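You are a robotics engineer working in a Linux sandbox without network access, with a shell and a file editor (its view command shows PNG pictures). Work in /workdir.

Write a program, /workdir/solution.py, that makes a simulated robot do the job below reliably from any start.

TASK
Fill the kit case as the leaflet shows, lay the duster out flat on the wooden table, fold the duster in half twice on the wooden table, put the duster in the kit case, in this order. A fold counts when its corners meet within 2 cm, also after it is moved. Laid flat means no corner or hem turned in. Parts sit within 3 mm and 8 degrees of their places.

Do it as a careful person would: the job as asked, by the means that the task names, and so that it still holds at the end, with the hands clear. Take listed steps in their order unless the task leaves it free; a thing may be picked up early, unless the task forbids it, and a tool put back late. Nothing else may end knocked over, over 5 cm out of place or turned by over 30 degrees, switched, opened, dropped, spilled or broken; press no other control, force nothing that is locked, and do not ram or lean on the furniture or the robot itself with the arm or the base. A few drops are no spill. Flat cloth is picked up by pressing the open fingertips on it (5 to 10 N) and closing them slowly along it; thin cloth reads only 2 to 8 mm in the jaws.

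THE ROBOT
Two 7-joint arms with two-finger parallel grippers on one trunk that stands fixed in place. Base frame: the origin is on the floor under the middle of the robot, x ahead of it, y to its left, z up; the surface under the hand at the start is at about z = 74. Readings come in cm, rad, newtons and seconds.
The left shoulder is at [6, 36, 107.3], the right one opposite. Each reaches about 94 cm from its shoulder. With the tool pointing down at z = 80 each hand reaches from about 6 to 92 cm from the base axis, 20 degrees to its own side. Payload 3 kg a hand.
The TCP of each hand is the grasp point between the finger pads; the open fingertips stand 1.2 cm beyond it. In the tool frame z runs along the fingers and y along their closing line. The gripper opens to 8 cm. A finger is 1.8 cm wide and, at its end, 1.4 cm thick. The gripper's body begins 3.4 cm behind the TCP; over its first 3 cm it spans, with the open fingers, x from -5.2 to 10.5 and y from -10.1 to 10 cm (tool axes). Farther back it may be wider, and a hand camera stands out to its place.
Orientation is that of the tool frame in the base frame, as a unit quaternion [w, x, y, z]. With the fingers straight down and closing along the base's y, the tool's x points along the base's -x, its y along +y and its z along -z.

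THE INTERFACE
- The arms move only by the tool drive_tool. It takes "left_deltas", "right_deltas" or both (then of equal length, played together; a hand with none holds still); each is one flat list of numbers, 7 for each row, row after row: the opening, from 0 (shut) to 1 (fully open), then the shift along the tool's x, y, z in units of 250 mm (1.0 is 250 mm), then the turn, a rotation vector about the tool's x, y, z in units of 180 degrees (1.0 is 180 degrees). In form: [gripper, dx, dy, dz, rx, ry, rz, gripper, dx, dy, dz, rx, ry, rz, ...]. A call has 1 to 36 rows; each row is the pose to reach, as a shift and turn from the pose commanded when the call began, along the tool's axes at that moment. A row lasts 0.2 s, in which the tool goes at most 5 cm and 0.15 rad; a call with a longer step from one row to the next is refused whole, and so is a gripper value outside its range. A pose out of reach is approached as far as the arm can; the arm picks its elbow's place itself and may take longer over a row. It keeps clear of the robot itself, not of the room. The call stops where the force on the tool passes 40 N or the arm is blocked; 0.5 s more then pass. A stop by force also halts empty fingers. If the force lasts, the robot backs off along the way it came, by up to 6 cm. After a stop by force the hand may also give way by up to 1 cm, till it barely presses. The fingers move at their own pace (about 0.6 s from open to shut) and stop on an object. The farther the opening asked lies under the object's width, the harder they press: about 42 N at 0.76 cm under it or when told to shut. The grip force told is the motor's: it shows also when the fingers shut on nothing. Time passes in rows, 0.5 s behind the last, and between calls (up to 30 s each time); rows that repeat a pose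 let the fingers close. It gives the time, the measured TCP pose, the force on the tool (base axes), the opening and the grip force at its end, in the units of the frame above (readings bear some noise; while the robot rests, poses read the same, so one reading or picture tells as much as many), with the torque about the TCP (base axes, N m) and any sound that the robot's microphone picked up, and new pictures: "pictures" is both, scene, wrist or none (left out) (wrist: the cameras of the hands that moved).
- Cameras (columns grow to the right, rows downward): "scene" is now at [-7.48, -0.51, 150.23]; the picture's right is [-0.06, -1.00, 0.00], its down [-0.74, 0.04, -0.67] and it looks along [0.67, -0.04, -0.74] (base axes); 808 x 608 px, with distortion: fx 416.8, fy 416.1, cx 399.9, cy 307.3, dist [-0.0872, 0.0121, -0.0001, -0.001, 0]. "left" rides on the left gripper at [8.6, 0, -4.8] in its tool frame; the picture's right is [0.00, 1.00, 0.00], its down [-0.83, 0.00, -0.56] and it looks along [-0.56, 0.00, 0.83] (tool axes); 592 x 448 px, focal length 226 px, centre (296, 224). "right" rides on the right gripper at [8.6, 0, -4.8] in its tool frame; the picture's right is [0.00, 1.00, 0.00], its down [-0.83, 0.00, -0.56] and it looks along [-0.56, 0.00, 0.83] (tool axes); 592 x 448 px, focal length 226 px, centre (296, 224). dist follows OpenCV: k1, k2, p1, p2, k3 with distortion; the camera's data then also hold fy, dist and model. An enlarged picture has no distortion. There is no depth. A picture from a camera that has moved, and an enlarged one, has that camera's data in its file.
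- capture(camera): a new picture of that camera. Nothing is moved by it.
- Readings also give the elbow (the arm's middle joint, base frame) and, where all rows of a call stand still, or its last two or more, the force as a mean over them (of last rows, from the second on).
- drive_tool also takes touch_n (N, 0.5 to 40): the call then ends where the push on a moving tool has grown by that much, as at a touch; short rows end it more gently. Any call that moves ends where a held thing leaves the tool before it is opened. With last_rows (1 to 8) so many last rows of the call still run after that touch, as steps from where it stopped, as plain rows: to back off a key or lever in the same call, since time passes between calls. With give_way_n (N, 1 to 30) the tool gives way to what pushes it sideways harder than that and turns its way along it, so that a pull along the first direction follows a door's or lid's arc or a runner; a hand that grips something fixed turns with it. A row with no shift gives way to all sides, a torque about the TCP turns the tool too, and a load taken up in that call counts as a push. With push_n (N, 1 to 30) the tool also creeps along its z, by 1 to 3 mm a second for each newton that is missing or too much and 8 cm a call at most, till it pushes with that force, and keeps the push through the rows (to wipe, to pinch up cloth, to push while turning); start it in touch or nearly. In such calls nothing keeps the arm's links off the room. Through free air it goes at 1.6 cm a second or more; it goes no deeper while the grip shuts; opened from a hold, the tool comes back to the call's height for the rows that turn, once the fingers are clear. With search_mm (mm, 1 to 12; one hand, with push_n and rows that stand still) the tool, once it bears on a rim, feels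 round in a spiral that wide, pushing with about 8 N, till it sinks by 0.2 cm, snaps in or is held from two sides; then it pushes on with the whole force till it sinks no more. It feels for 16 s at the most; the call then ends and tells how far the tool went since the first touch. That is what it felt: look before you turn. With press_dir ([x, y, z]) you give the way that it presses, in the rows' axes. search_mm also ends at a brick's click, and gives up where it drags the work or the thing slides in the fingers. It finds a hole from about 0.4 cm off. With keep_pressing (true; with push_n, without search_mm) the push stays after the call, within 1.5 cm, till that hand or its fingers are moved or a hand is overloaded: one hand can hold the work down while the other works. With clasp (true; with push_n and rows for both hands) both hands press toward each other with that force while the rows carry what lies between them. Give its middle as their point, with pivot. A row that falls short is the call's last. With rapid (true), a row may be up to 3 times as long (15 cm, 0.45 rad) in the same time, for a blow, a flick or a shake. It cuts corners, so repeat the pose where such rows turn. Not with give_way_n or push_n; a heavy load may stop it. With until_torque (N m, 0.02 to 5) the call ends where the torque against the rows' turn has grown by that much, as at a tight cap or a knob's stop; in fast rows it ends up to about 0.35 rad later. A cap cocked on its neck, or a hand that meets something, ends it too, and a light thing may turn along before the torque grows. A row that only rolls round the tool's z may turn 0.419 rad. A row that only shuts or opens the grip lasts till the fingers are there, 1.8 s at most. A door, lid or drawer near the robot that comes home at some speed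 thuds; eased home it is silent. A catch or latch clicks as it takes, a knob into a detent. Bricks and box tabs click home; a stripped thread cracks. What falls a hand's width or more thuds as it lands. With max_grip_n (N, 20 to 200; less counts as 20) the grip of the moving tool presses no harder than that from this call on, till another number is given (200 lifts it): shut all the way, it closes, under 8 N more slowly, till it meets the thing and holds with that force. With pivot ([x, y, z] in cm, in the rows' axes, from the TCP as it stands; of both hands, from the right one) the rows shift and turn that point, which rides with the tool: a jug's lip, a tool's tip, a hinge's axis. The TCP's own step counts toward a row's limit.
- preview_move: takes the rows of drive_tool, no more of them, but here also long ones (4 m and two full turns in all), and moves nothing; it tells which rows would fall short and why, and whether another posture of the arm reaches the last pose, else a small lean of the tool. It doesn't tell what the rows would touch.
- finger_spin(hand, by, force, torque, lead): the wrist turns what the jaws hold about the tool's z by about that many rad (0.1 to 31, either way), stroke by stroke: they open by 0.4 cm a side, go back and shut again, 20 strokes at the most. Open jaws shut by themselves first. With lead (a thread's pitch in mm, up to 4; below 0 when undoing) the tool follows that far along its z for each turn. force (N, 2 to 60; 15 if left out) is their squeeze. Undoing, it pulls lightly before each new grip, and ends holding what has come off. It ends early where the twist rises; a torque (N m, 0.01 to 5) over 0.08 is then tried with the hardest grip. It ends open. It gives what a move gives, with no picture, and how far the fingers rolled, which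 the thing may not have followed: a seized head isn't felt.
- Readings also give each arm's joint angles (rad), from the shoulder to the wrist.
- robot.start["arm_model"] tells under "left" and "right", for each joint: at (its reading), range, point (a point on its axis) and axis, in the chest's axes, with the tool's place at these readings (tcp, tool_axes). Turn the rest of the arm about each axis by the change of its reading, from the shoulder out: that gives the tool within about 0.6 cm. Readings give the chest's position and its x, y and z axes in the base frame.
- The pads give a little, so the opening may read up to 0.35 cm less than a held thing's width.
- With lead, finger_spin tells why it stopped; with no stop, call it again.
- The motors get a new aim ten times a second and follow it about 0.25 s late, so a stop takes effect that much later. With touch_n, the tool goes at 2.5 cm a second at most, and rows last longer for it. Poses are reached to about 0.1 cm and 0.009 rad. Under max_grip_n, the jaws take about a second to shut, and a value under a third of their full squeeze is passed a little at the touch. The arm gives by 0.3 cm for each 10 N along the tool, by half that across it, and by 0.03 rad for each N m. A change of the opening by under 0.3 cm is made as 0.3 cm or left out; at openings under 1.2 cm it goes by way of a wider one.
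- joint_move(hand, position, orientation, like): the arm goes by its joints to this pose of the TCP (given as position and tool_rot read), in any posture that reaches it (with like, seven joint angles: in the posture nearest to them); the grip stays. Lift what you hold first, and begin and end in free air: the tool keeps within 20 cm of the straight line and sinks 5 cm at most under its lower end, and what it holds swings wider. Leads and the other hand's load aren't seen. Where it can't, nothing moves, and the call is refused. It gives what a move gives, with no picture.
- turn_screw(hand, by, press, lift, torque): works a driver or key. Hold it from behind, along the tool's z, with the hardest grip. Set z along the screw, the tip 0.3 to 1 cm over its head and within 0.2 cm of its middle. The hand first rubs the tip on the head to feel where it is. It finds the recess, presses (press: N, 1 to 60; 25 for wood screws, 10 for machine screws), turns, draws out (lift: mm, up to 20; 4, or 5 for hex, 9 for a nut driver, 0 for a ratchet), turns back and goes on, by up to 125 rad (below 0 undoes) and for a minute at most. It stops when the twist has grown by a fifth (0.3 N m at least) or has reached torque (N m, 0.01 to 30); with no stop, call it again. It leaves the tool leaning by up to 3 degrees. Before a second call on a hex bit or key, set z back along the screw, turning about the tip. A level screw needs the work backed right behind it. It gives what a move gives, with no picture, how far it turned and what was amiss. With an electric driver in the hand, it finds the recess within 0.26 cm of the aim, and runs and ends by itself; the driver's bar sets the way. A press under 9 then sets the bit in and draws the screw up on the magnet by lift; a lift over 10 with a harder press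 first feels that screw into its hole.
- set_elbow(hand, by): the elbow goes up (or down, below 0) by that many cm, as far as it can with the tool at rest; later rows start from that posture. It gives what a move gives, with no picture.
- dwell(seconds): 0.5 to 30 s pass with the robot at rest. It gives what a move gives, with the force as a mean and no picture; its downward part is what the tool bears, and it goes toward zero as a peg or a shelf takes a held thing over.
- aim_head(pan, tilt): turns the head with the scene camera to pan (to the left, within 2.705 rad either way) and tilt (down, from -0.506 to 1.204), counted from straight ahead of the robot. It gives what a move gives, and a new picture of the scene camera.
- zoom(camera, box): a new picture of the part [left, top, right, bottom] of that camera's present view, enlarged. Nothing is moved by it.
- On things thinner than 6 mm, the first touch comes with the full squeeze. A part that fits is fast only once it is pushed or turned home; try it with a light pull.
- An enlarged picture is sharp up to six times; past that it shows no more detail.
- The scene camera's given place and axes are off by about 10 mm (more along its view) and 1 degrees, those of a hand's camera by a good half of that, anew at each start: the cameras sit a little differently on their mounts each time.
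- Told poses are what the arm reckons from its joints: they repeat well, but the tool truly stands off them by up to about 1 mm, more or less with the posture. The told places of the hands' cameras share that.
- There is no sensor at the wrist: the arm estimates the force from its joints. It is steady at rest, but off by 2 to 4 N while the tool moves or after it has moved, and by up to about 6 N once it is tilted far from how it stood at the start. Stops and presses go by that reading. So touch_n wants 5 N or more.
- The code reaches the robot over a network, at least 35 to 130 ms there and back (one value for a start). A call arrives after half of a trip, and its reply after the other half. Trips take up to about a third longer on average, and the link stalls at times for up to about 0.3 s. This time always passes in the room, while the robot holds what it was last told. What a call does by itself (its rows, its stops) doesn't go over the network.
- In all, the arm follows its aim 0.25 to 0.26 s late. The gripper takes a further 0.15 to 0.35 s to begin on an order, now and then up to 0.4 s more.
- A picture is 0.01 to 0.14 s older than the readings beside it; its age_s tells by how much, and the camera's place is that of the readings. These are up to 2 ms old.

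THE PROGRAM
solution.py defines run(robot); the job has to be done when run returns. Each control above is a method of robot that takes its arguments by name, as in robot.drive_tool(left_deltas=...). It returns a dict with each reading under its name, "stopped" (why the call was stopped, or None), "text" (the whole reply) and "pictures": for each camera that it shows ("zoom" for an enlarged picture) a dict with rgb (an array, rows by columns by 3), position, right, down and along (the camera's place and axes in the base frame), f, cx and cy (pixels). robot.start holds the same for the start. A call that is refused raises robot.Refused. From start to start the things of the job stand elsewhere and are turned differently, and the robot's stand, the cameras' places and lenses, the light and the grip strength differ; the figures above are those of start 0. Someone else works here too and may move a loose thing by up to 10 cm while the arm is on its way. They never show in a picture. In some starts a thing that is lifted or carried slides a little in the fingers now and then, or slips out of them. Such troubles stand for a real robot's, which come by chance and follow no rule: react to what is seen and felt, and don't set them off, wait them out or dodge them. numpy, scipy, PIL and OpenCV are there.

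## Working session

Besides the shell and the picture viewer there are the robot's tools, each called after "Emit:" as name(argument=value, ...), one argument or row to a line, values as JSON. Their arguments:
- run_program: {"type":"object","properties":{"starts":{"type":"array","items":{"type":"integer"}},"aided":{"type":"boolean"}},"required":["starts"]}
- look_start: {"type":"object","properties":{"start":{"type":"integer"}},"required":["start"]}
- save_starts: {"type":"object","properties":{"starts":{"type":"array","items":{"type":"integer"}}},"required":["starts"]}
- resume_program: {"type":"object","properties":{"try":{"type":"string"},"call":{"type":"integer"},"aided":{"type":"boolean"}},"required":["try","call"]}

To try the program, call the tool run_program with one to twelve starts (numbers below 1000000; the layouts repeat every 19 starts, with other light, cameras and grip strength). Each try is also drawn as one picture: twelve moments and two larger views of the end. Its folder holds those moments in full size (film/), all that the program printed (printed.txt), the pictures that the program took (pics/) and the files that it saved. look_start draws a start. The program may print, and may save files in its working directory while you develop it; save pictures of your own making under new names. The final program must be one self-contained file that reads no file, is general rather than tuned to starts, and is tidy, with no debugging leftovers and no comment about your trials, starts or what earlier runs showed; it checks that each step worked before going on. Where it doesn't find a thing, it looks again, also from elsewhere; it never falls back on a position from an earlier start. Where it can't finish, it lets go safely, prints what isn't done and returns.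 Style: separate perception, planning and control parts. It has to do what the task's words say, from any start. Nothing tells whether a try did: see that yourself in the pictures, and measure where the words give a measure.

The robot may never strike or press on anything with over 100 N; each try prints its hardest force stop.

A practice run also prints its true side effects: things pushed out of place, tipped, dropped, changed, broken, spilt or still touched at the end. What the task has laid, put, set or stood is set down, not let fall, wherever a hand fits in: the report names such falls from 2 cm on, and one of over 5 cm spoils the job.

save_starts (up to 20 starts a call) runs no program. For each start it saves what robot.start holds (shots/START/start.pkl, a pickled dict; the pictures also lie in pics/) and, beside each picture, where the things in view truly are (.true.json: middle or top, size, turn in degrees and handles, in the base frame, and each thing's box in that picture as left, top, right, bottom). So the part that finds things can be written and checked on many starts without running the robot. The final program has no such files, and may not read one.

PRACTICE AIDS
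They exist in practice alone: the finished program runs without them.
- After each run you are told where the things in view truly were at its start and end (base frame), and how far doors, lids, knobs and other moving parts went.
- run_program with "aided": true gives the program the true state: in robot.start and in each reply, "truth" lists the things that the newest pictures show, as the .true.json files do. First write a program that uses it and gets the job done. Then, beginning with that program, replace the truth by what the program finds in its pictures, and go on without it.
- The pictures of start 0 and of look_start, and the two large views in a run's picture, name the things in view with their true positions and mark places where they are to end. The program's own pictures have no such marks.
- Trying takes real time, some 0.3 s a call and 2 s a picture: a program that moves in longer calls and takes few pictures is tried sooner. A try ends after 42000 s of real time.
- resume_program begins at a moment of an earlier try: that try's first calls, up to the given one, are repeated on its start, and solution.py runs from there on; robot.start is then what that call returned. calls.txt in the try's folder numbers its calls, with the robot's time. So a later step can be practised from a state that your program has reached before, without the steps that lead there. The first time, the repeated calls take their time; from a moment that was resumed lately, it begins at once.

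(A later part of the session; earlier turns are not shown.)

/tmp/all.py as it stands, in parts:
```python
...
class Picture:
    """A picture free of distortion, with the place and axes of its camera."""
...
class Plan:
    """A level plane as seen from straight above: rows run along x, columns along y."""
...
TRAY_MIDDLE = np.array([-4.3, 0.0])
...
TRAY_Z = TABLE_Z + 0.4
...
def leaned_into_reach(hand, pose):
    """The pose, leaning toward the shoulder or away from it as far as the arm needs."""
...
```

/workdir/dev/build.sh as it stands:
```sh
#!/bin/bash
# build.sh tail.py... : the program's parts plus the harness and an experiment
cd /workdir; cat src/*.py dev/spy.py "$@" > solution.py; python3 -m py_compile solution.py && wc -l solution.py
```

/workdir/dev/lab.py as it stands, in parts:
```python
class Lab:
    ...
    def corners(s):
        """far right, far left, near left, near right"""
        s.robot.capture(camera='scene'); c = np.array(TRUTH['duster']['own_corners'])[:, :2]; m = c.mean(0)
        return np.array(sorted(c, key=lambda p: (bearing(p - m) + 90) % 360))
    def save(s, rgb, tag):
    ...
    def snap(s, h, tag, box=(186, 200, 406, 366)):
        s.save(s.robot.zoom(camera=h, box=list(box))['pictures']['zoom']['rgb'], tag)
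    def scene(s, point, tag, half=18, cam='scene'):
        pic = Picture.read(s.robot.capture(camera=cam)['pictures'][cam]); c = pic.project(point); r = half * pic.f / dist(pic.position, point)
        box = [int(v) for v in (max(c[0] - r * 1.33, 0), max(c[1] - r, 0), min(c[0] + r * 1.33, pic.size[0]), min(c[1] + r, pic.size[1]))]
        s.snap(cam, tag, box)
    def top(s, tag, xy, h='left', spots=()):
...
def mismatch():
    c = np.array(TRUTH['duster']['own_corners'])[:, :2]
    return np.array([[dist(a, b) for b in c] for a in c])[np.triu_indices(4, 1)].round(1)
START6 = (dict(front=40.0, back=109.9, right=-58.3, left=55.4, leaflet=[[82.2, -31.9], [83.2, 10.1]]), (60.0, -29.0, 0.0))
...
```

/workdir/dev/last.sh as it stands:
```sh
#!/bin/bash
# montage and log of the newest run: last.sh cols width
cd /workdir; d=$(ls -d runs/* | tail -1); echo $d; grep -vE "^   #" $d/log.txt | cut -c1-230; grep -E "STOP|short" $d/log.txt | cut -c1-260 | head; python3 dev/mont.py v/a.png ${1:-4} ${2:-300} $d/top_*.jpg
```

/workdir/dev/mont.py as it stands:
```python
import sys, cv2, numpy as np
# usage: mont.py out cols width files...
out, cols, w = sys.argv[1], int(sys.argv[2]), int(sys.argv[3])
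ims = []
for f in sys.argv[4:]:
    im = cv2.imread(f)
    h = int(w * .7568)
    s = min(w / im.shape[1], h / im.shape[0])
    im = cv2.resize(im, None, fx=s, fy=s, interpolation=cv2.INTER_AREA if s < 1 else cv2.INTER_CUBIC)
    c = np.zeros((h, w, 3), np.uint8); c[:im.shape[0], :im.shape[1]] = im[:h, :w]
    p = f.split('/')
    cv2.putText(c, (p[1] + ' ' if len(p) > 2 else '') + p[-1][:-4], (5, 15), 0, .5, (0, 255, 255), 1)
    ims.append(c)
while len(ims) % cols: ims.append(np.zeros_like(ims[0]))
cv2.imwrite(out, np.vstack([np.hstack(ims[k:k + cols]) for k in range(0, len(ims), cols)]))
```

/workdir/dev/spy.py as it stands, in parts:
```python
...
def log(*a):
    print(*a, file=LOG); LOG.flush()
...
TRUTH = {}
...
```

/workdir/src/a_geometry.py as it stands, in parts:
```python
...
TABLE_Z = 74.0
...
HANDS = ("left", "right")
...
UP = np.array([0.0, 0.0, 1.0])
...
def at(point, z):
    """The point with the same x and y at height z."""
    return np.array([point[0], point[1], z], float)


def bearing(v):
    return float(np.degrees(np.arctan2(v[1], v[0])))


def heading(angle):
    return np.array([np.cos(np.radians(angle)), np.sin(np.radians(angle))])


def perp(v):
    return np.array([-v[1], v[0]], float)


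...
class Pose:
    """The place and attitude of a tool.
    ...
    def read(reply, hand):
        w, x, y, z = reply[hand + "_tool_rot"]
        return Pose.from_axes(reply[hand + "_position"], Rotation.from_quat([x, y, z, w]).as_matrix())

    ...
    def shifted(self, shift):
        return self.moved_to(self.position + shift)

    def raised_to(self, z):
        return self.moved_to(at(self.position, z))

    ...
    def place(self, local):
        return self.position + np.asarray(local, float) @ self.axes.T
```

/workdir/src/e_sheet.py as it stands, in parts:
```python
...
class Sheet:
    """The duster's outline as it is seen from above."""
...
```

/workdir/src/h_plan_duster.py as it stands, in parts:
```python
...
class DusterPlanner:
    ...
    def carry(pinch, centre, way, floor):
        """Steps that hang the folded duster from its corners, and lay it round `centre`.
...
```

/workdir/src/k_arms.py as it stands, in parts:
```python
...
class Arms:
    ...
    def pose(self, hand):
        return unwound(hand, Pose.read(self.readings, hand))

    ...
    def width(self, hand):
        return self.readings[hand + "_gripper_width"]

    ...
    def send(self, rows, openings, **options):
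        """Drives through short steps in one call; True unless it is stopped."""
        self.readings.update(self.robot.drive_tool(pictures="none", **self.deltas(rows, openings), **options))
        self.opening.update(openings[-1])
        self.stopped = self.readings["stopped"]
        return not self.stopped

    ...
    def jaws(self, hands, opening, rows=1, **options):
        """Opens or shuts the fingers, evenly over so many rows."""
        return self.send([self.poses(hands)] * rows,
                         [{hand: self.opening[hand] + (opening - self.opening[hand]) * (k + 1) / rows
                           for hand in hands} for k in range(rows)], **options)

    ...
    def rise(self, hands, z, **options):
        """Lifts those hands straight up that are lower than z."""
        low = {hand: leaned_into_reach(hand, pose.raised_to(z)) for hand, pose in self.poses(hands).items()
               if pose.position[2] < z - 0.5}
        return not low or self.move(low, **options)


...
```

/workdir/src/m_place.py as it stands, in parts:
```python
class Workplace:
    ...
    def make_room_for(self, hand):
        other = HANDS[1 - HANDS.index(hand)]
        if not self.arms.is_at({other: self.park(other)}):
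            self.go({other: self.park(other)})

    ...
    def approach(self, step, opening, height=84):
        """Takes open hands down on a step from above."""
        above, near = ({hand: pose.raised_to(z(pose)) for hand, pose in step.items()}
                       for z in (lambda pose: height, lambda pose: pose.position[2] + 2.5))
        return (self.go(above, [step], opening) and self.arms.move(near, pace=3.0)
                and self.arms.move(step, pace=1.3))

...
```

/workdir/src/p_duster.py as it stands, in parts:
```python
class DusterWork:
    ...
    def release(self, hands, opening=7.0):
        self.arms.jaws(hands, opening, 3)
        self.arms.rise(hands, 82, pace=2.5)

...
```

View /workdir/v/a.png

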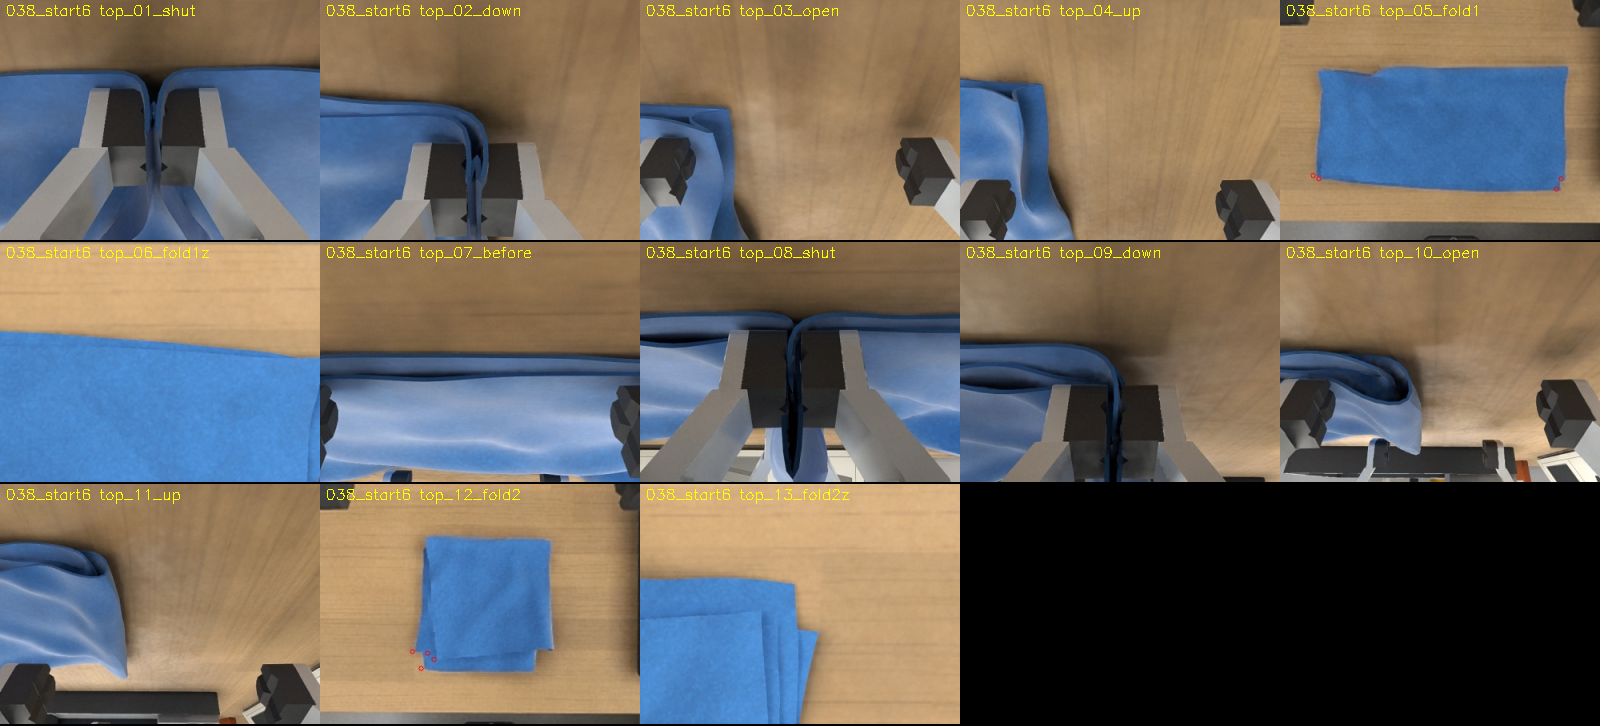

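```bash
cd /workdir; grep -h push_n runs/019_*/log.txt | wc -l; grep -h -B1 -A1 "push_n.*STOP" runs/019_*/log.txt | cut -c1-250 | head -60; tail -5 runs/037_start6/calls.txt | cut -c1-150; grep -n "" runs/037_start6/calls.txt | sed -n '205,212p' | cut -c1-150
```

```text
176
   #107 t=186.9 r2  l [48.59 32.56 75.98] a=[-87   0   0] F=[-1 -1  0] w=7.5 e=7 | r [37.31  2.47 75.98] a=[13  0  0] F=[-1  0  1] w=7.5 e=-7 
   #108 t=190.7 r9 {'push_n': 6.0, 'max_grip_n': 30} l [48.58 32.6  75.19] a=[-88   0   0] F=[-2 -1  3] w=3.12 e=7 | r [37.3   2.54 75.4 ] a=[13  0  0] F=[ 0 -1  2] w=3.24 e=-7 STOP in row 6 (left hand): the force on the tool passed its limit at 40 N
   #109 t=193.2 r1  l [48.65 32.57 75.2 ] a=[-88   0   0] F=[-1 -2  0] w=0.2 e=7 | r [37.28  2.59 75.43] a=[13  0  0] F=[0 0 3] w=0.38 e=-7 
--
   #313 t=625.5 r2  l [50.86 33.54 76.03] a=[-114    0    0] F=[-1  0 -1] w=7.5 e=6 | r [52.3   5.97 76.01] a=[127   0   0] F=[ 1 -1  1] w=7.5 e=-7 
   #314 t=632.0 r9 {'push_n': 6.0, 'max_grip_n': 30} l [50.83 33.5  75.24] a=[-115    0    0] F=[-1 -3  2] w=0.29 e=6 | r [52.31  6.07 75.48] a=[127   0   0] F=[0 0 3] w=0.27 e=-7 STOP in row 8 (left hand): the force on the tool passed its limit at 4
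   #315 t=633.5 r1  l [50.84 33.49 75.25] a=[-115    0    0] F=[-1 -3  2] w=0.32 e=6 | r [52.31  6.08 75.48] a=[127   0   0] F=[1 0 4] w=0.27 e=-7 
--
   #60 t=96.3 r2  l [39.56  9.69 75.97] a=[-125    0    0] F=[0 1 2] w=7.44 e=6 
   #61 t=99.2 r9 {'push_n': 6.0, 'max_grip_n': 30} l [39.59  9.69 75.27] a=[-125    0    0] F=[0 0 2] w=1.48 e=6 STOP in row 7 (left hand): the force on the tool passed its limit at 40 N (the readings are from after the 
   #62 t=100.0 r1  l [39.61  9.69 75.28] a=[-125    0    0] F=[ 0 -1  1] w=0.33 e=6 
--
   #127 t=247.7 r2  l [48.09  9.79 75.9 ] a=[30  0  0] F=[ 0 -1  0] w=7.51 e=4 | r [ 39.45 -16.62  75.9 ] a=[112   0   0] F=[2 2 0] w=7.47 e=-1 
   #128 t=249.8 r9 {'push_n': 6.0, 'max_grip_n': 30} l [48.04  9.75 75.28] a=[30  0  0] F=[0 0 0] w=4.4 e=4 | r [ 39.46 -16.68  75.46] a=[112   0   0] F=[4 2 0] w=5.44 e=0 STOP in row 5 (right hand): the force on the tool passed its limit at 40 N (th
   #129 t=250.7 r1  l [48.04  9.76 75.3 ] a=[30  0  0] F=[ 0 -1  0] w=0.22 e=4 | r [ 39.5  -16.69  75.24] a=[112   0   0] F=[ 3  3 -1] w=1.44 e=-1 STOP in row 1 (left hand): the force on the tool passed its limit at 40 N (the readings are from after 
--
   #190 t=367.7 r2  l [51.73 26.19 75.9 ] a=[-105    0    0] F=[0 0 1] w=7.51 e=4 | r [50.75 -2.81 76.07] a=[39  0  0] F=[ 2  1 -2] w=7.51 e=-7 
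   #191 t=371.2 r9 {'push_n': 6.0, 'max_grip_n': 30} l [51.79 26.15 75.27] a=[-105    0    0] F=[-1  0  0] w=0.3 e=4 | r [51.01 -2.76 75.46] a=[39  0  0] F=[ 2  2 -2] w=0.48 e=-7 STOP in row 8 (left hand): the force on the tool passed its limit at 40
   #192 t=372.0 r1  l [51.79 26.14 75.27] a=[-105    0    0] F=[-1  0  0] w=0.3 e=4 | r [50.98 -2.73 75.48] a=[39  0  0] F=[ 1  2 -1] w=0.33 e=-7 
--
   #207 t=407.3 r2  l [58.7   5.52 75.96] a=[19  0  0] F=[-1  0  1] w=7.51 e=7 | r [ 46.6  -20.89  75.91] a=[95  0  0] F=[ 2  1 -1] w=7.51 e=-3 
   #208 t=409.9 r9 {'push_n': 6.0, 'max_grip_n': 30} l [58.74  5.47 75.4 ] a=[19  0  0] F=[0 0 1] w=4.48 e=7 | r [ 46.62 -20.93  75.24] a=[95  0  0] F=[3 2 0] w=4.44 e=-3 STOP in row 5 (right hand): the force on the tool passed its limit at 40 N (the
   #209 t=412.3 r1  l [58.72  5.46 75.4 ] a=[19  0  0] F=[ 0 -1  2] w=0.22 e=7 | r [ 46.66 -20.94  75.24] a=[95  0  0] F=[ 2  0 -1] w=0.18 e=-3 
--
   #224 t=441.6 r2  l [40.63 23.92 75.94] a=[-47   0   0] F=[-1  0  1] w=7.51 e=3 | r [41.19 -6.32 75.93] a=[47  0  0] F=[ 2  1 -1] w=7.51 e=-4 
   #225 t=444.5 r9 {'push_n': 6.0, 'max_grip_n': 30} l [40.65 23.91 75.43] a=[-47   0   0] F=[-1 -1  2] w=2.92 e=3 | r [41.13 -6.37 75.23] a=[47  0  0] F=[ 2  1 -1] w=2.89 e=-4 STOP in row 6 (right hand): the force on the tool passed its limit at 40 
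   #226 t=450.1 r1  l [40.65 23.88 75.42] a=[-47   0   0] F=[ 0 -1  4] w=0.3 e=3 | r [41.18 -6.33 75.22] a=[47  0  0] F=[ 2  2 -1] w=0.22 e=-4 
--
   #241 t=475.7 r2  l [ 66.51 -15.43  76.15] a=[-49 -12   0] F=[-1 -1  0] w=7.51 e=7 | r [ 40.08 -13.52  75.94] a=[45  0  0] F=[2 1 0] w=7.51 e=-3 
   #242 t=478.4 r9 {'push_n': 6.0, 'max_grip_n': 30} l [ 66.64 -15.55  75.44] a=[-49 -12   0] F=[-1  0  1] w=3.0 e=7 | r [ 40.06 -13.58  75.23] a=[45  0  0] F=[1 1 0] w=3.4 e=-3 STOP in row 6 (right hand): the force on the tool passed its limit at 40
   #243 t=484.0 r1  l [ 66.64 -15.55  75.45] a=[-49 -12   0] F=[0 0 1] w=0.3 e=7 | r [ 40.07 -13.58  75.22] a=[45  0  0] F=[1 1 0] w=0.22 e=-3 
--
   #259 t=517.2 r2  l [41.27 25.84 75.92] a=[-47   0   0] F=[-1  0  1] w=7.47 e=2 | r [40.63 -4.74 76.06] a=[50  0  0] F=[ 0  0 -1] w=7.51 e=-2 
   #260 t=520.3 r9 {'push_n': 6.0, 'max_grip_n': 30} l [41.23 25.76 75.24] a=[-47   0   0] F=[-1 -1  0] w=2.96 e=1 | r [40.57 -4.72 75.23] a=[50  0  0] F=[1 0 0] w=2.89 e=-2 STOP in row 6 (left hand): the force on the tool passed its limit at 40 N (t
   #261 t=525.9 r1  l [41.23 25.76 75.24] a=[-47   0   0] F=[-1 -1  0] w=0.22 e=1 | r [40.58 -4.71 75.23] a=[50  0  0] F=[1 0 0] w=0.33 e=-2 
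--
   #292 t=586.2 r2  l [40.21 14.51 75.99] a=[-43   0   0] F=[-1  0  1] w=7.51 e=3 | r [ 40.59 -15.7   75.92] a=[49  0  0] F=[ 2  3 -1] w=7.47 e=-1 
   #293 t=588.5 r9 {'push_n': 6.0, 'max_grip_n': 30} l [40.19 14.51 75.43] a=[-43   0   0] F=[-1  0  2] w=2.92 e=3 | r [ 40.66 -15.77  75.26] a=[49  0  0] F=[ 2  3 -2] w=2.96 e=-1 STOP in row 6 (right hand): the force on the tool passed its limit at 
   #294 t=594.1 r1  l [40.19 14.49 75.46] a=[-43   0   0] F=[-1  0  1] w=0.22 e=3 | r [ 40.66 -15.77  75.26] a=[49  0  0] F=[ 2  2 -2] w=0.22 e=-1 
--
   #169 t=339.1 r2  l [44.14 30.77 76.  ] a=[-75   0   0] F=[1 0 1] w=7.49 e=4 | r [52.51 -0.8  76.07] a=[-4  0  0] F=[ 1 -1  0] w=7.49 e=-8 
   #170 t=343.9 r9 {'push_n': 6.0, 'max_grip_n': 30} l [44.18 30.73 75.49] a=[-75   0   0] F=[0 0 2] w=1.44 e=4 | r [52.55 -0.62 75.51] a=[-4  0  0] F=[1 0 1] w=1.26 e=-8 STOP in row 7 (right hand): the held thing left the tool; the commanded pose is
   #171 t=349.5 r1  l [44.17 30.72 75.51] a=[-75   0   0] F=[0 0 1] w=0.4 e=4 | r [52.53 -0.6  75.5 ] a=[-4  0  0] F=[1 0 1] w=0.43 e=-8 
--
   #196 t=398.1 r2  l [35.48  8.7  75.95] a=[-36   0   0] F=[1 2 3] w=7.49 e=9 
   #197 t=401.0 r9 {'push_n': 6.0, 'max_grip_n': 30} l [35.48  8.67 75.26] a=[-36   0   0] F=[ 0 -1  0] w=2.52 e=9 STOP in row 6 (left hand): the force on the tool passed its limit at 40 N (the readings are from after the 
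   #198 t=403.1 r1  l [35.49  8.65 75.31] a=[-36   0   0] F=[-1 -1  0] w=0.5 e=9 
--
   #235 t=479.2 r2  l [45.71 31.66 75.93] a=[-124    0    0] F=[ 0 -2  2] w=7.49 e=12 | r [39.52  3.29 75.95] a=[48  0  0] F=[ 0 -1  1] w=7.49 e=-8 
   #236 t=484.1 r9 {'push_n': 6.0, 'max_grip_n': 30} l [45.72 31.58 75.26] a=[-124    0    0] F=[-1  0  1] w=1.3 e=12 | r [39.55  3.35 75.43] a=[48  0  0] F=[0 0 2] w=1.8 e=-8 STOP in row 7 (left hand): the force on the tool passed its limit at 40 N 
   #237 t=489.7 r1  l [45.76 31.68 75.26] a=[-124    0    0] F=[-1 -1  1] w=0.4 e=12 | r [39.55  3.35 75.45] a=[48  0  0] F=[1 1 2] w=0.32 e=-8 
--
   #314 t=640.0 r2  l [59.85 17.3  75.97] a=[-130    0    0] F=[-1 -1  1] w=7.49 e=2 | r [ 61.33 -12.92  75.94] a=[-47   0   0] F=[0 0 1] w=7.49 e=-7 
   #315 t=642.4 r9 {'push_n': 6.0, 'max_grip_n': 30} l [59.99 17.29 75.25] a=[-130    0    0] F=[0 1 2] w=2.95 e=2 | r [ 61.4  -12.98  75.28] a=[-47   0   0] F=[1 1 0] w=3.02 e=-7 STOP in row 6 (right hand): the force on the tool passed its limit at 
   #316 t=648.0 r1  l [59.99 17.29 75.26] a=[-130    0    0] F=[0 0 2] w=0.32 e=2 | r [ 61.37 -12.88  75.27] a=[-47   0   0] F=[0 0 0] w=0.32 e=-7 
--
   #58 t=87.1 r2  l [41.84 31.4  76.01] a=[-55   0   0] F=[0 0 0] w=7.48 e=2 | r [48.77  2.93 75.98] a=[-21   0   0] F=[-1 -1  0] w=7.51 e=-2 
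   #59 t=90.5 r9 {'push_n': 6.0, 'max_grip_n': 30} l [41.77 31.41 75.22] a=[-55   0   0] F=[0 0 0] w=3.0 e=2 | r [48.9   3.03 75.46] a=[-21   0   0] F=[0 0 2] w=2.89 e=-2 STOP in row 6 (left hand): the force on the tool passed its limit at 40 N (the 
   #60 t=96.1 r1  l [41.76 31.4  75.23] a=[-55   0   0] F=[0 0 0] w=0.3 e=2 | r [48.92  3.06 75.51] a=[-21   0   1] F=[0 0 3] w=0.27 e=-2 
--
247 413.1 s drive_tool
248 413.1 s preview_move
249 415.4 s drive_tool
250 415.5 s capture
251 415.6 s zoom
205:205 345.3 s drive_tool
206:206 345.4 s capture
207:207 345.5 s zoom
208:208 345.6 s zoom
209:209 345.9 s preview_move
210:210 348.4 s drive_tool
211:211 348.5 s preview_move
212:212 351.4 s drive_tool
```

```bash
cd /workdir && cat > dev/c14.py <<'EOF'
SETUP = START6
def truth(lab, tag):
    lab.robot.capture(camera='scene'); log(tag, TRUTH['duster']['own_corners'], mismatch(), TRUTH['duster']['top_z'], [lab.arms.width(h) for h in HANDS])
def straddle(sheet, inward):
    along, across = sheet.outline @ inward, sheet.outline @ perp(inward)
    for depth in np.arange(4.2, 1.5, -0.1):
        tip = across[along < along.min() + depth]
        if np.ptp(tip) < 7.2: break
    log('DEPTH', depth)
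    return inward * (along.min() + depth - 0.9) + perp(inward) * (tip.min() + tip.max()) / 2
def move(lab, arms, square, inward, centre, way, floor):
    site = straddle(square, inward); pose = Pose(at(site, 75.5), bearing(inward))
    lab.place.make_room_for('right'); lab.place.approach({'right': pose}, 8.0)
    arms.move({'right': pose.shifted(-UP * .8)}, pace=0.12, touch_n=5); lab.snap('right', 'touch', (146, 170, 446, 395))
    arms.jaws(['right'], 0.0, 4); log('STACK', arms.width('right'), arms.pose('right').position, arms.stopped); lab.snap('right', 'stack')
    class P: pass
    P.pose = pose
    lift, lay = lab.planner.carry(P, centre, way, floor)
    arms.move(*lift, pace=2.0); lab.scene(arms.pose('right').position - UP * 10, 'hang', 18); truth(lab, 'HANG'); arms.move(*lay, pace=1.2); lab.scene(at(centre, 75), 'laid', 14)
    lab.work.release(['right'], 5.0)
    return lab.top('moved', centre, 'right', spots=[centre + heading(way) * 11])
def experiment(lab, arms):
    square = Sheet(Plan(Picture.read(lab.robot.capture(camera='left')['pictures']['left']), (35, -20), (75, 25), 74.3, .11))
    square = move(lab, arms, square, heading(-45), np.array([55., 3.]), 135, TABLE_Z)
    move(lab, arms, square, heading(-45), lab.place.case.place(TRAY_MIDDLE)[:2], -135, TRAY_Z)
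EOF
dev/build.sh dev/lab.py dev/c14.py
```

```text
1593 solution.py
```

Emit:
resume_program(
  try="037_start6",
  call=208,
  aided=true,
)

```text
start 6: the program ran to its end; ended at 408 s after 50 calls; force stops 0; side effects: none; picture: runs/039_start6/film.png
truly, at the start (base frame, cm): contact fluid bottle middle [81.4, -53.9, 78.3], turned -150.0 degrees; swab tube middle [53.0, -52.8, 78.3], turned 63.0 degrees; polish tin middle [65.0, -51.5, 76.8], turned -90.0 degrees; dust brush middle [59.9, -44.9, 77.8], turned -106.0 degrees; cleaning cartridge middle [81.2, -42.0, 77.3], turned 61.0 degrees; duster middle [69.0, 32.7, 76.3], its own corners [[65.5, 28.8, 74.4], [56.9, 30.0, 74.6], [72.0, 30.8, 79.5], [80.8, 29.2, 74.1]], 22% lying open; wooden table top [75.0, -1.5, 74.0], turned 90.0 degrees; kit case top [55.7, -29.0, 74.4], turned 90.0 degrees; kit case middle [60.0, -29.0, 76.0], turned -90.0 degrees; leaflet middle [92.5, -11.2, 87.3], turned -92.0 degrees
truly, at the end (base frame, cm): contact fluid bottle middle [81.4, -53.9, 78.3], turned -150.0 degrees; swab tube middle [53.0, -52.8, 78.3], turned 63.0 degrees; polish tin middle [65.0, -51.5, 76.8], turned -90.0 degrees; dust brush middle [59.9, -44.9, 77.8], turned -106.0 degrees; cleaning cartridge middle [81.2, -42.0, 77.3], turned 61.0 degrees; duster middle [55.2, -30.8, 75.8], its own corners [[50.2, -39.4, 76.2], [50.3, -38.6, 74.5], [48.2, -39.1, 77.8], [49.3, -39.6, 77.3]], 22% lying open; wooden table top [75.0, -1.5, 74.0], turned 90.0 degrees; kit case top [55.7, -29.0, 74.4], turned 90.0 degrees; kit case middle [60.0, -29.0, 76.0], turned -90.0 degrees
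```

```bash
cd /workdir && dev/last.sh 4 400; grep -A1 touch_n $(ls -d runs/* | tail -1)/log.txt | cut -c1-200
```

```text
runs/039_start6
DEPTH 3.0000000000000044
STACK 0.51 [48.76  9.61 75.36] None
HANG [[56.7, 1.1, 100.6], [56.3, 1.8, 98.7], [56.0, 2.3, 102.5], [56.2, 1.5, 100.3]] [0.8 1.4 0.6 0.6 0.3 0.8] 102.5 [8.0, 0.51]
TOP moved [[46.7, 9.3, 75.8], [47.8, 10.0, 74.1], [46.6, 11.1, 77.3], [46.4, 9.7, 76.0]] [1.3 1.8 0.5 1.6 1.4 1.4] 78.4
DEPTH 4.2
STACK 0.74 [49.24  8.64 75.2 ] None
HANG [[56.8, -28.0, 101.7], [56.7, -27.8, 99.9], [55.9, -28.8, 103.3], [56.6, -28.8, 101.8]] [0.2 1.2 0.8 1.3 1.  0.7] 103.9 [8.0, 0.67]
TOP moved [[50.2, -39.4, 76.2], [50.3, -38.6, 74.5], [48.2, -39.1, 77.8], [49.3, -39.6, 77.3]] [0.8 2.  0.9 2.2 1.4 1.2] 79.0
   #8 t=355.1 r8 {'touch_n': 5} r [48.72  9.63 75.36] a=[-45   0   0] F=[0 1 1] w=8.0 e=-2 STOP in row 5 (right hand): the force on the tool changed by as much as was asked; the commanded pose now l
   #33 t=384.1 r7 {'touch_n': 5} r [49.24  8.64 75.2 ] a=[-45   0   0] F=[-1  0  3] w=8.0 e=-1 STOP in row 6 (right hand): the force on the tool changed by as much as was asked; the commanded pose now l
   #8 t=355.1 r8 {'touch_n': 5} r [48.72  9.63 75.36] a=[-45   0   0] F=[0 1 1] w=8.0 e=-2 STOP in row 5 (right hand): the force on the tool changed by as much as was asked; the commanded pose now l
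   #10 t=358.9 r4  r [48.76  9.61 75.36] a=[-45   0   0] F=[0 1 2] w=0.51 e=-2 
--
   #33 t=384.1 r7 {'touch_n': 5} r [49.24  8.64 75.2 ] a=[-45   0   0] F=[-1  0  3] w=8.0 e=-1 STOP in row 6 (right hand): the force on the tool changed by as much as was asked; the commanded pose now
   #35 t=387.5 r4  r [49.24  8.64 75.2 ] a=[-45   0   0] F=[-1  0  1] w=0.74 e=-1 
```

View /workdir/v/a.png

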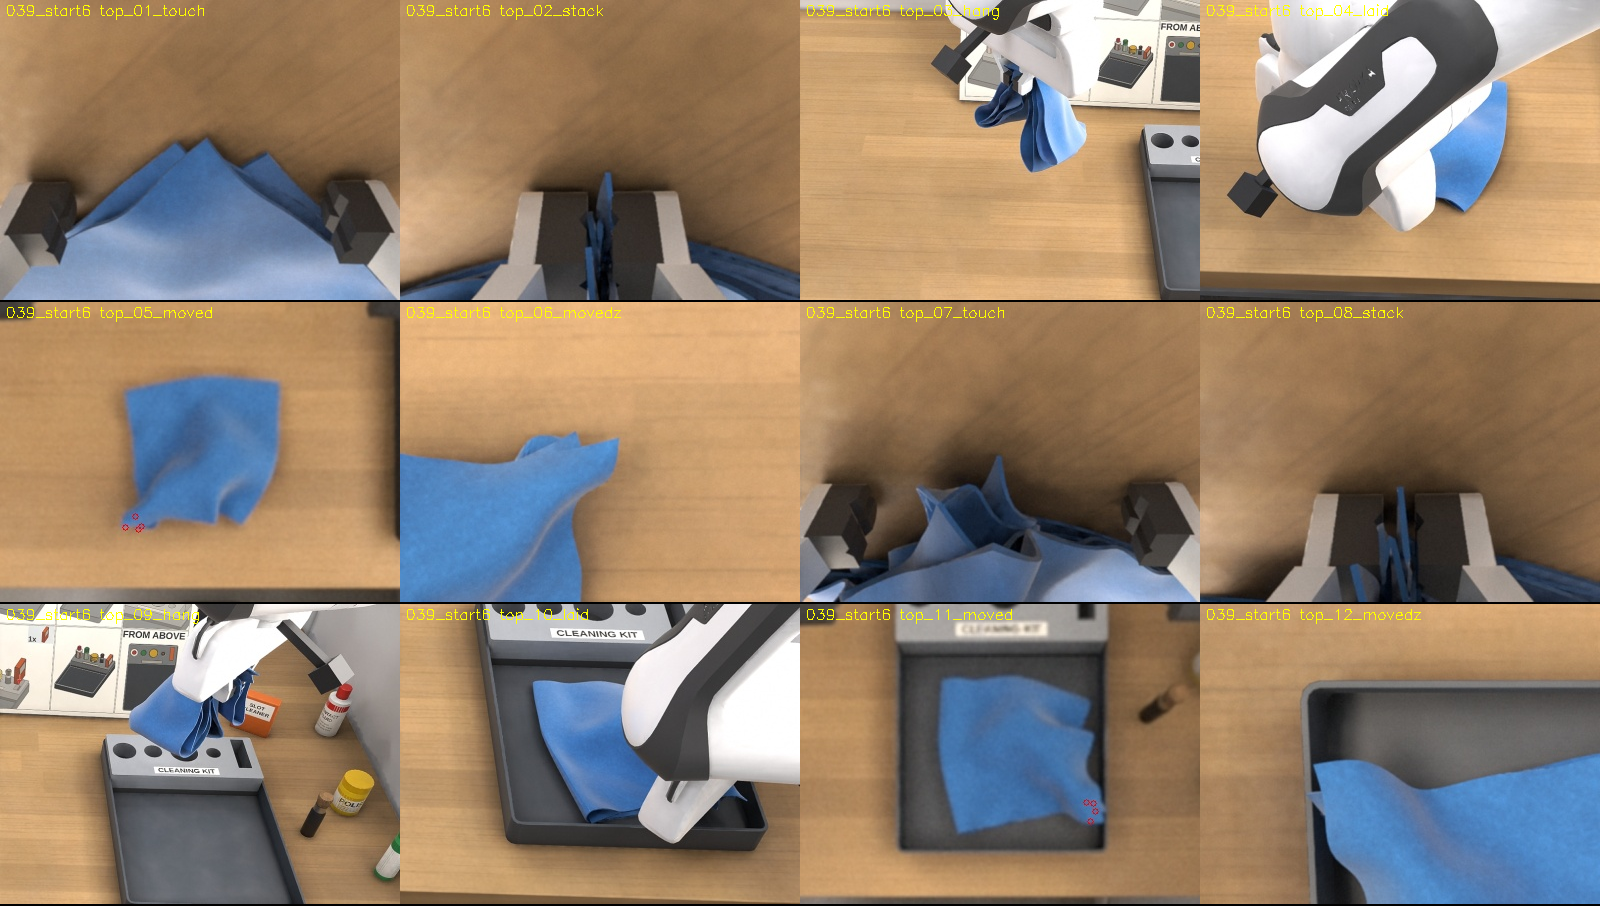

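```bash
cd /workdir; grep -vE "^   #" runs/015_*/log.txt | cut -c1-220; grep -vE "^   #" runs/014_*/log.txt | cut -c1-220; cat dev/r4.py dev/r3.py; sed -i 's/\[:, :2\]\n    return np.array(\[\[dist/XX/' dev/lab.py; python3 - <<'EOF'
for f in ('dev/lab.py','dev/work.py'):
    s=open(f).read()
    s=s.replace("c = np.array(TRUTH['duster']['own_corners'])[:, :2]\n    return np.array([[dist","c = np.array(TRUTH['duster']['own_corners'])\n    return np.array([[dist")
    open(f,'w').write(s)
EOF
python3 dev/mont.py v/a.png 5 320 runs/015_*/top_*.jpg runs/014_*/top_*.jpg
```

```text
GRASP stack [np.float64(75.51)] [0.68]
HANG [[62.2, -23.1, 101.3], [62.3, -22.2, 102.5], [62.0, -23.1, 99.4], [63.0, -23.3, 100.6]]
TOP tray [[47.1, -37.7, 75.3], [47.4, -37.5, 76.2], [48.0, -37.7, 74.5], [47.5, -37.7, 75.0]] [0.4 0.9 0.4 0.6 0.2 0.5] 78.2
TOP before [[62.1, 9.6, 74.7], [62.0, 9.5, 74.9], [63.2, 10.6, 74.1], [62.1, 9.2, 74.7]] [0.1 1.5 0.4 1.6 0.3 1.8] 76.4
[[63.34  9.49]
 [64.26 26.23]
 [47.67 27.09]
 [46.69 10.39]] [55.97 26.66] [0.05 1.  ]
GRASP along [np.float64(75.77)] [0.22]
TOP alongdone [[63.0, 18.4, 74.8], [62.1, 20.8, 74.6], [64.0, 19.5, 74.1], [63.0, 18.1, 74.8]] [2.6 1.5 0.3 2.3 2.8 1.7] 77.1
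[[64.1  18.3 ]
 [64.21 36.02]
 [47.95 34.96]
 [47.87 18.91]] [56.08 35.49] [-0.07  1.  ]
GRASP scoop [np.float64(75.46)] [0.35]
HANG [[62.5, 10.9, 77.7], [59.2, 8.1, 80.8], [62.1, 13.5, 77.5], [62.7, 11.7, 77.4]]
TOP scoopdone [[64.3, 15.0, 74.1], [60.2, 15.3, 76.2], [62.7, 18.8, 74.1], [64.4, 15.4, 74.1]] [4.1 4.1 0.4 4.3 4.2 3.8] 77.5
def experiment(L, a):
    a.move({'left': Pose((36, 44, 110))})
    corner, out = np.array([63.0, 9.6]), heading(-47)
    p = Pose(at(corner - out * 3.0, PINCH_Z - .1), bearing(out) + 180); L.grasp({'right': p}, 8, 0, 7, tag='stack')
    T = np.array([55.7, -29.0]); d = heading(-135)
    a.move({'right': p.shifted(at(-out * 3, 10))}, step=1.5); L.scene(np.array([55, 17, 80.]), 'half', 16)
    a.move({'right': p.shifted(at(-out * 15, 23))}, step=1.5); L.scene(a.pose('right').position - UP * 10, 'hang', 16)
    def P(s, z): return Pose(at(T + d * s, z), 45)
    a.move({'right': [Pose((58, -5, 103), 90), P(-11, 101)]}, step=2); L.scene(at(T, 84), 'over', 18); log('HANG', L.corners().tolist())
    a.move({'right': [P(-11, 97.5), P(-10, 95), P(-7, 93), P(0, 86)]}, step=1.2); L.scene(at(T, 78), 'mid', 16)
    a.move({'right': [P(9.3, 76.3)]}, step=1.2); L.scene(at(T, 78), 'down', 16)
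    L.drop(['right'], 5); L.top('tray', T, 'right')
def experiment(L, a):
    sheet = L.top('before', (55, 18))
    for kind in ('along', 'scoop'):
        Q = sheet.quadrilateral(); e = (Q[1] + Q[2]) / 2; out = unit(perp(Q[1] - Q[2])); out *= np.sign(out[1]); log(Q, e, out)
        if kind == 'along':
            p = Pose(at(e - out * .8, PINCH_Z), bearing(out) - 180); L.grasp({'left': p}, 6, 0, 7, tag=kind)
            a.move({'left': p.shifted(at(-out * 1.5, 8))}, step=1.5); L.scene(at(sheet.middle, 78), kind + 'up', 15)
            a.move({'left': [p.shifted(at(out * 5, 8)), p.shifted(at(out * 9, .5))]}, step=1.5)
            q = a.pose('left'); a.send({'left': [(q.shifted(q.axes[:, 0] * .03 * k), 6.3 * sh) for k, sh in enumerate((0, 0, .2, .4, .6, .8, 1))]}, push_n=4)
            a.rise(['left'], 82); sheet = L.top(kind + 'done', sheet.middle + out * 7)
        else:
            D = 3.5; p = Pose(at(e - out * (D - .7) / 2, PINCH_Z + .1), bearing(out) - 90, 0, 0).turned(np.cross(UP, at(out, 0)), 4)
            L.grasp({'left': p}, D + .7, -1, 7, tag=kind); p = a.pose('left')
            a.move({'left': [p.shifted(at(-out * 4, 10)), p.shifted(at(-out * 20, 18))]}, step=2); L.scene(at(p.position[:2] - out * 20, 85), kind + 'up', 15); log('HANG', L.corners().tolist())
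            a.move({'left': [p.shifted(at(-out * y, z)) for y, z in ((20, 14), (18.5, 11.5), (15.5, 9.5), (4, .3))]}, step=1.5)
            L.drop(['left'], 3); sheet = L.top(kind + 'done', sheet.middle - out * 4)
```

View /workdir/v/a.png

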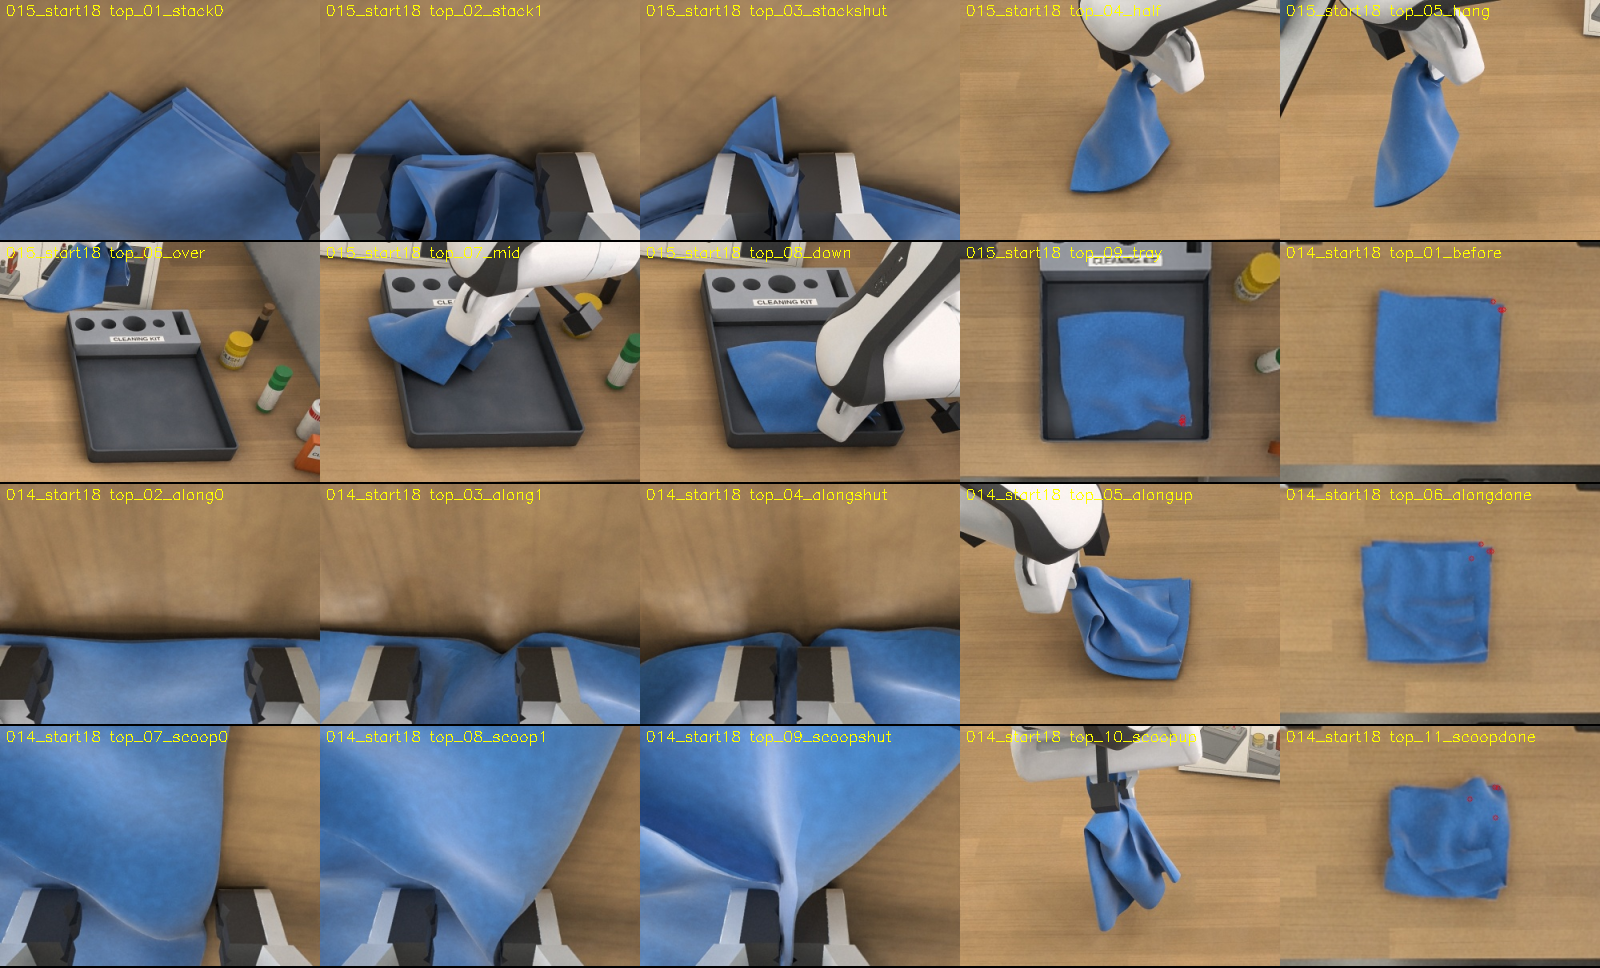

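```bash
cd /workdir && cat > dev/c14.py <<'EOF'
SETUP = START6
R = ['right']
def truth(lab, tag):
    lab.robot.capture(camera='scene'); log(tag, TRUTH['duster']['own_corners'], mismatch(), TRUTH['duster']['top_z'], [lab.arms.width(h) for h in HANDS])
def straddle(sheet, inward):
    along, across = sheet.outline @ inward, sheet.outline @ perp(inward)
    for depth in np.arange(3.4, 1.5, -0.1):
        tip = across[along < along.min() + depth]
        if np.ptp(tip) < 6.8: break
    log('DEPTH', depth)
    return inward * (along.min() + depth - 0.9) + perp(inward) * (tip.min() + tip.max()) / 2
def grab(lab, arms, square, inward):
    site = straddle(square, inward); pose = Pose(at(site, 75.5), bearing(inward))
    lab.place.make_room_for('right'); lab.place.approach({'right': pose}, 8.0)
    arms.move({'right': pose.shifted(-UP * .8)}, pace=0.12, touch_n=5); lab.snap('right', 'touch', (146, 170, 446, 395))
    arms.jaws(R, 0.0, 4); log('STACK', arms.width('right'), arms.pose('right').position, arms.stopped); lab.snap('right', 'stack')
    return pose
def smooth(lab, arms, floor):
    arms.jaws(R, 2.5, 2); p = arms.pose('right'); inward = at(heading(p.yaw), 0); lab.snap('right', 'open'); truth(lab, 'OPEN')
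    arms.move({'right': p.raised_to(floor + 5)}, {'right': p.shifted(inward * 2.8).raised_to(floor + 5)}, {'right': p.shifted(inward * 2.8).raised_to(floor + 2.3)}, pace=1.5)
    p = arms.pose('right'); ops = [2.5] * 5 + [3.3, 4.1, 4.9, 5.7, 6.5, 6.5]
    arms.send([{'right': p.shifted(p.axes[:, 1] * .03 * (k % 2))} for k in range(len(ops))], [{'right': o} for o in ops], push_n=5); lab.snap('right', 'spread', (146, 140, 446, 365))
    arms.rise(R, 84, pace=2.0)
def experiment(lab, arms):
    square = Sheet(Plan(Picture.read(lab.robot.capture(camera='left')['pictures']['left']), (35, -20), (75, 25), 74.3, .11))
    u = heading(-45); p = grab(lab, arms, square, u)
    arms.move(*[{'right': p.shifted(at(-u * s, z))} for s, z in ((-1, 4), (3, 4), (4.5, 0.3))], pace=1.2)
    smooth(lab, arms, TABLE_Z); square = lab.top('tug', square.middle - u * 3, 'right', spots=[square.middle - u * 14])
    p = grab(lab, arms, square, u); T = lab.place.case.place(TRAY_MIDDLE)[:2]; d = heading(-135)
    arms.move({'right': Pose(p.position + at(u * 3, 10), -45, -15)}, {'right': Pose(p.position + at(u * 13, 24), -45, -35)}, pace=2.0); lab.scene(arms.pose('right').position - UP * 10, 'hang', 18)
    P = lambda s, z, pitch: {'right': leaned_into_reach('right', Pose(at(T + d * s, TRAY_Z + z), 45, pitch))}
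    arms.move(P(-6, 26, -35), pace=2.0); lab.scene(at(T, 86), 'over', 18)
    arms.move(P(-6, 21, -35), P(-2, 15.5, -28), pace=1.2); lab.scene(at(T, 80), 'mid', 16); arms.move(P(3, 9, -15), P(9.2, 1.9, 0), pace=1.2)
    smooth(lab, arms, TRAY_Z); lab.top('tray', T, 'right', spots=[T + d * 11])
EOF
dev/build.sh dev/lab.py dev/c14.py
```

```text
1602 solution.py
```

Emit:
resume_program(
  try="037_start6",
  call=208,
  aided=true,
)

```text
start 6: the program ran to its end; ended at 428 s after 58 calls; force stops 0; side effects: none; picture: runs/040_start6/film.png
truly, at the start (base frame, cm): contact fluid bottle middle [81.4, -53.9, 78.3], turned -150.0 degrees; swab tube middle [53.0, -52.8, 78.3], turned 63.0 degrees; polish tin middle [65.0, -51.5, 76.8], turned -90.0 degrees; dust brush middle [59.9, -44.9, 77.8], turned -106.0 degrees; cleaning cartridge middle [81.2, -42.0, 77.3], turned 61.0 degrees; duster middle [69.0, 32.7, 76.3], its own corners [[65.5, 28.8, 74.4], [56.9, 30.0, 74.6], [72.0, 30.8, 79.5], [80.8, 29.2, 74.1]], 22% lying open; wooden table top [75.0, -1.5, 74.0], turned 90.0 degrees; kit case top [55.7, -29.0, 74.4], turned 90.0 degrees; kit case middle [60.0, -29.0, 76.0], turned -90.0 degrees; leaflet middle [92.5, -11.2, 87.3], turned -92.0 degrees
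truly, at the end (base frame, cm): contact fluid bottle middle [81.4, -53.9, 78.3], turned -150.0 degrees; swab tube middle [53.0, -52.8, 78.3], turned 63.0 degrees; polish tin middle [65.0, -51.5, 76.8], turned -90.0 degrees; dust brush middle [59.9, -44.9, 77.8], turned -106.0 degrees; cleaning cartridge middle [81.2, -42.0, 77.3], turned 61.0 degrees; duster middle [55.2, -30.1, 75.5], its own corners [[50.4, -38.6, 75.4], [48.4, -37.3, 75.0], [49.9, -37.8, 76.6], [48.8, -38.5, 75.6]], 23% lying open; wooden table top [75.0, -1.5, 74.0], turned 90.0 degrees; kit case top [55.7, -29.0, 74.4], turned 90.0 degrees; kit case middle [60.0, -29.0, 76.0], turned -90.0 degrees
```

```bash
cd /workdir && dev/last.sh 5 320 | grep -v touch_n
```

```text
runs/040_start6
DEPTH 2.7999999999999994
STACK 0.38 [48.54  9.65 75.37] None
OPEN [[45.8, 13.4, 76.5], [44.1, 14.2, 74.2], [44.8, 14.5, 77.4], [44.3, 13.4, 76.4]] [3.  1.7 1.5 3.3 2.3 1.6] 77.9 [8.0, 2.5]
TOP tug [[42.4, 11.7, 74.6], [44.0, 14.2, 74.1], [44.0, 13.6, 74.3], [42.8, 12.6, 74.8]] [3.  2.5 1.  0.6 2.1 1.6] 77.0
DEPTH 2.399999999999999
STACK 0.58 [45.25 12.13 75.44] None
OPEN [[49.6, -36.7, 76.6], [48.9, -37.2, 75.0], [47.2, -37.1, 77.5], [48.6, -37.1, 76.6]] [1.8 2.6 1.1 3.  1.6 1.7] 79.0 [8.0, 2.53]
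TOP tray [[50.4, -38.6, 75.4], [48.4, -37.3, 75.0], [49.9, -37.8, 76.6], [48.8, -38.5, 75.6]] [2.4 1.5 1.6 2.2 1.4 1.6] 79.4
```

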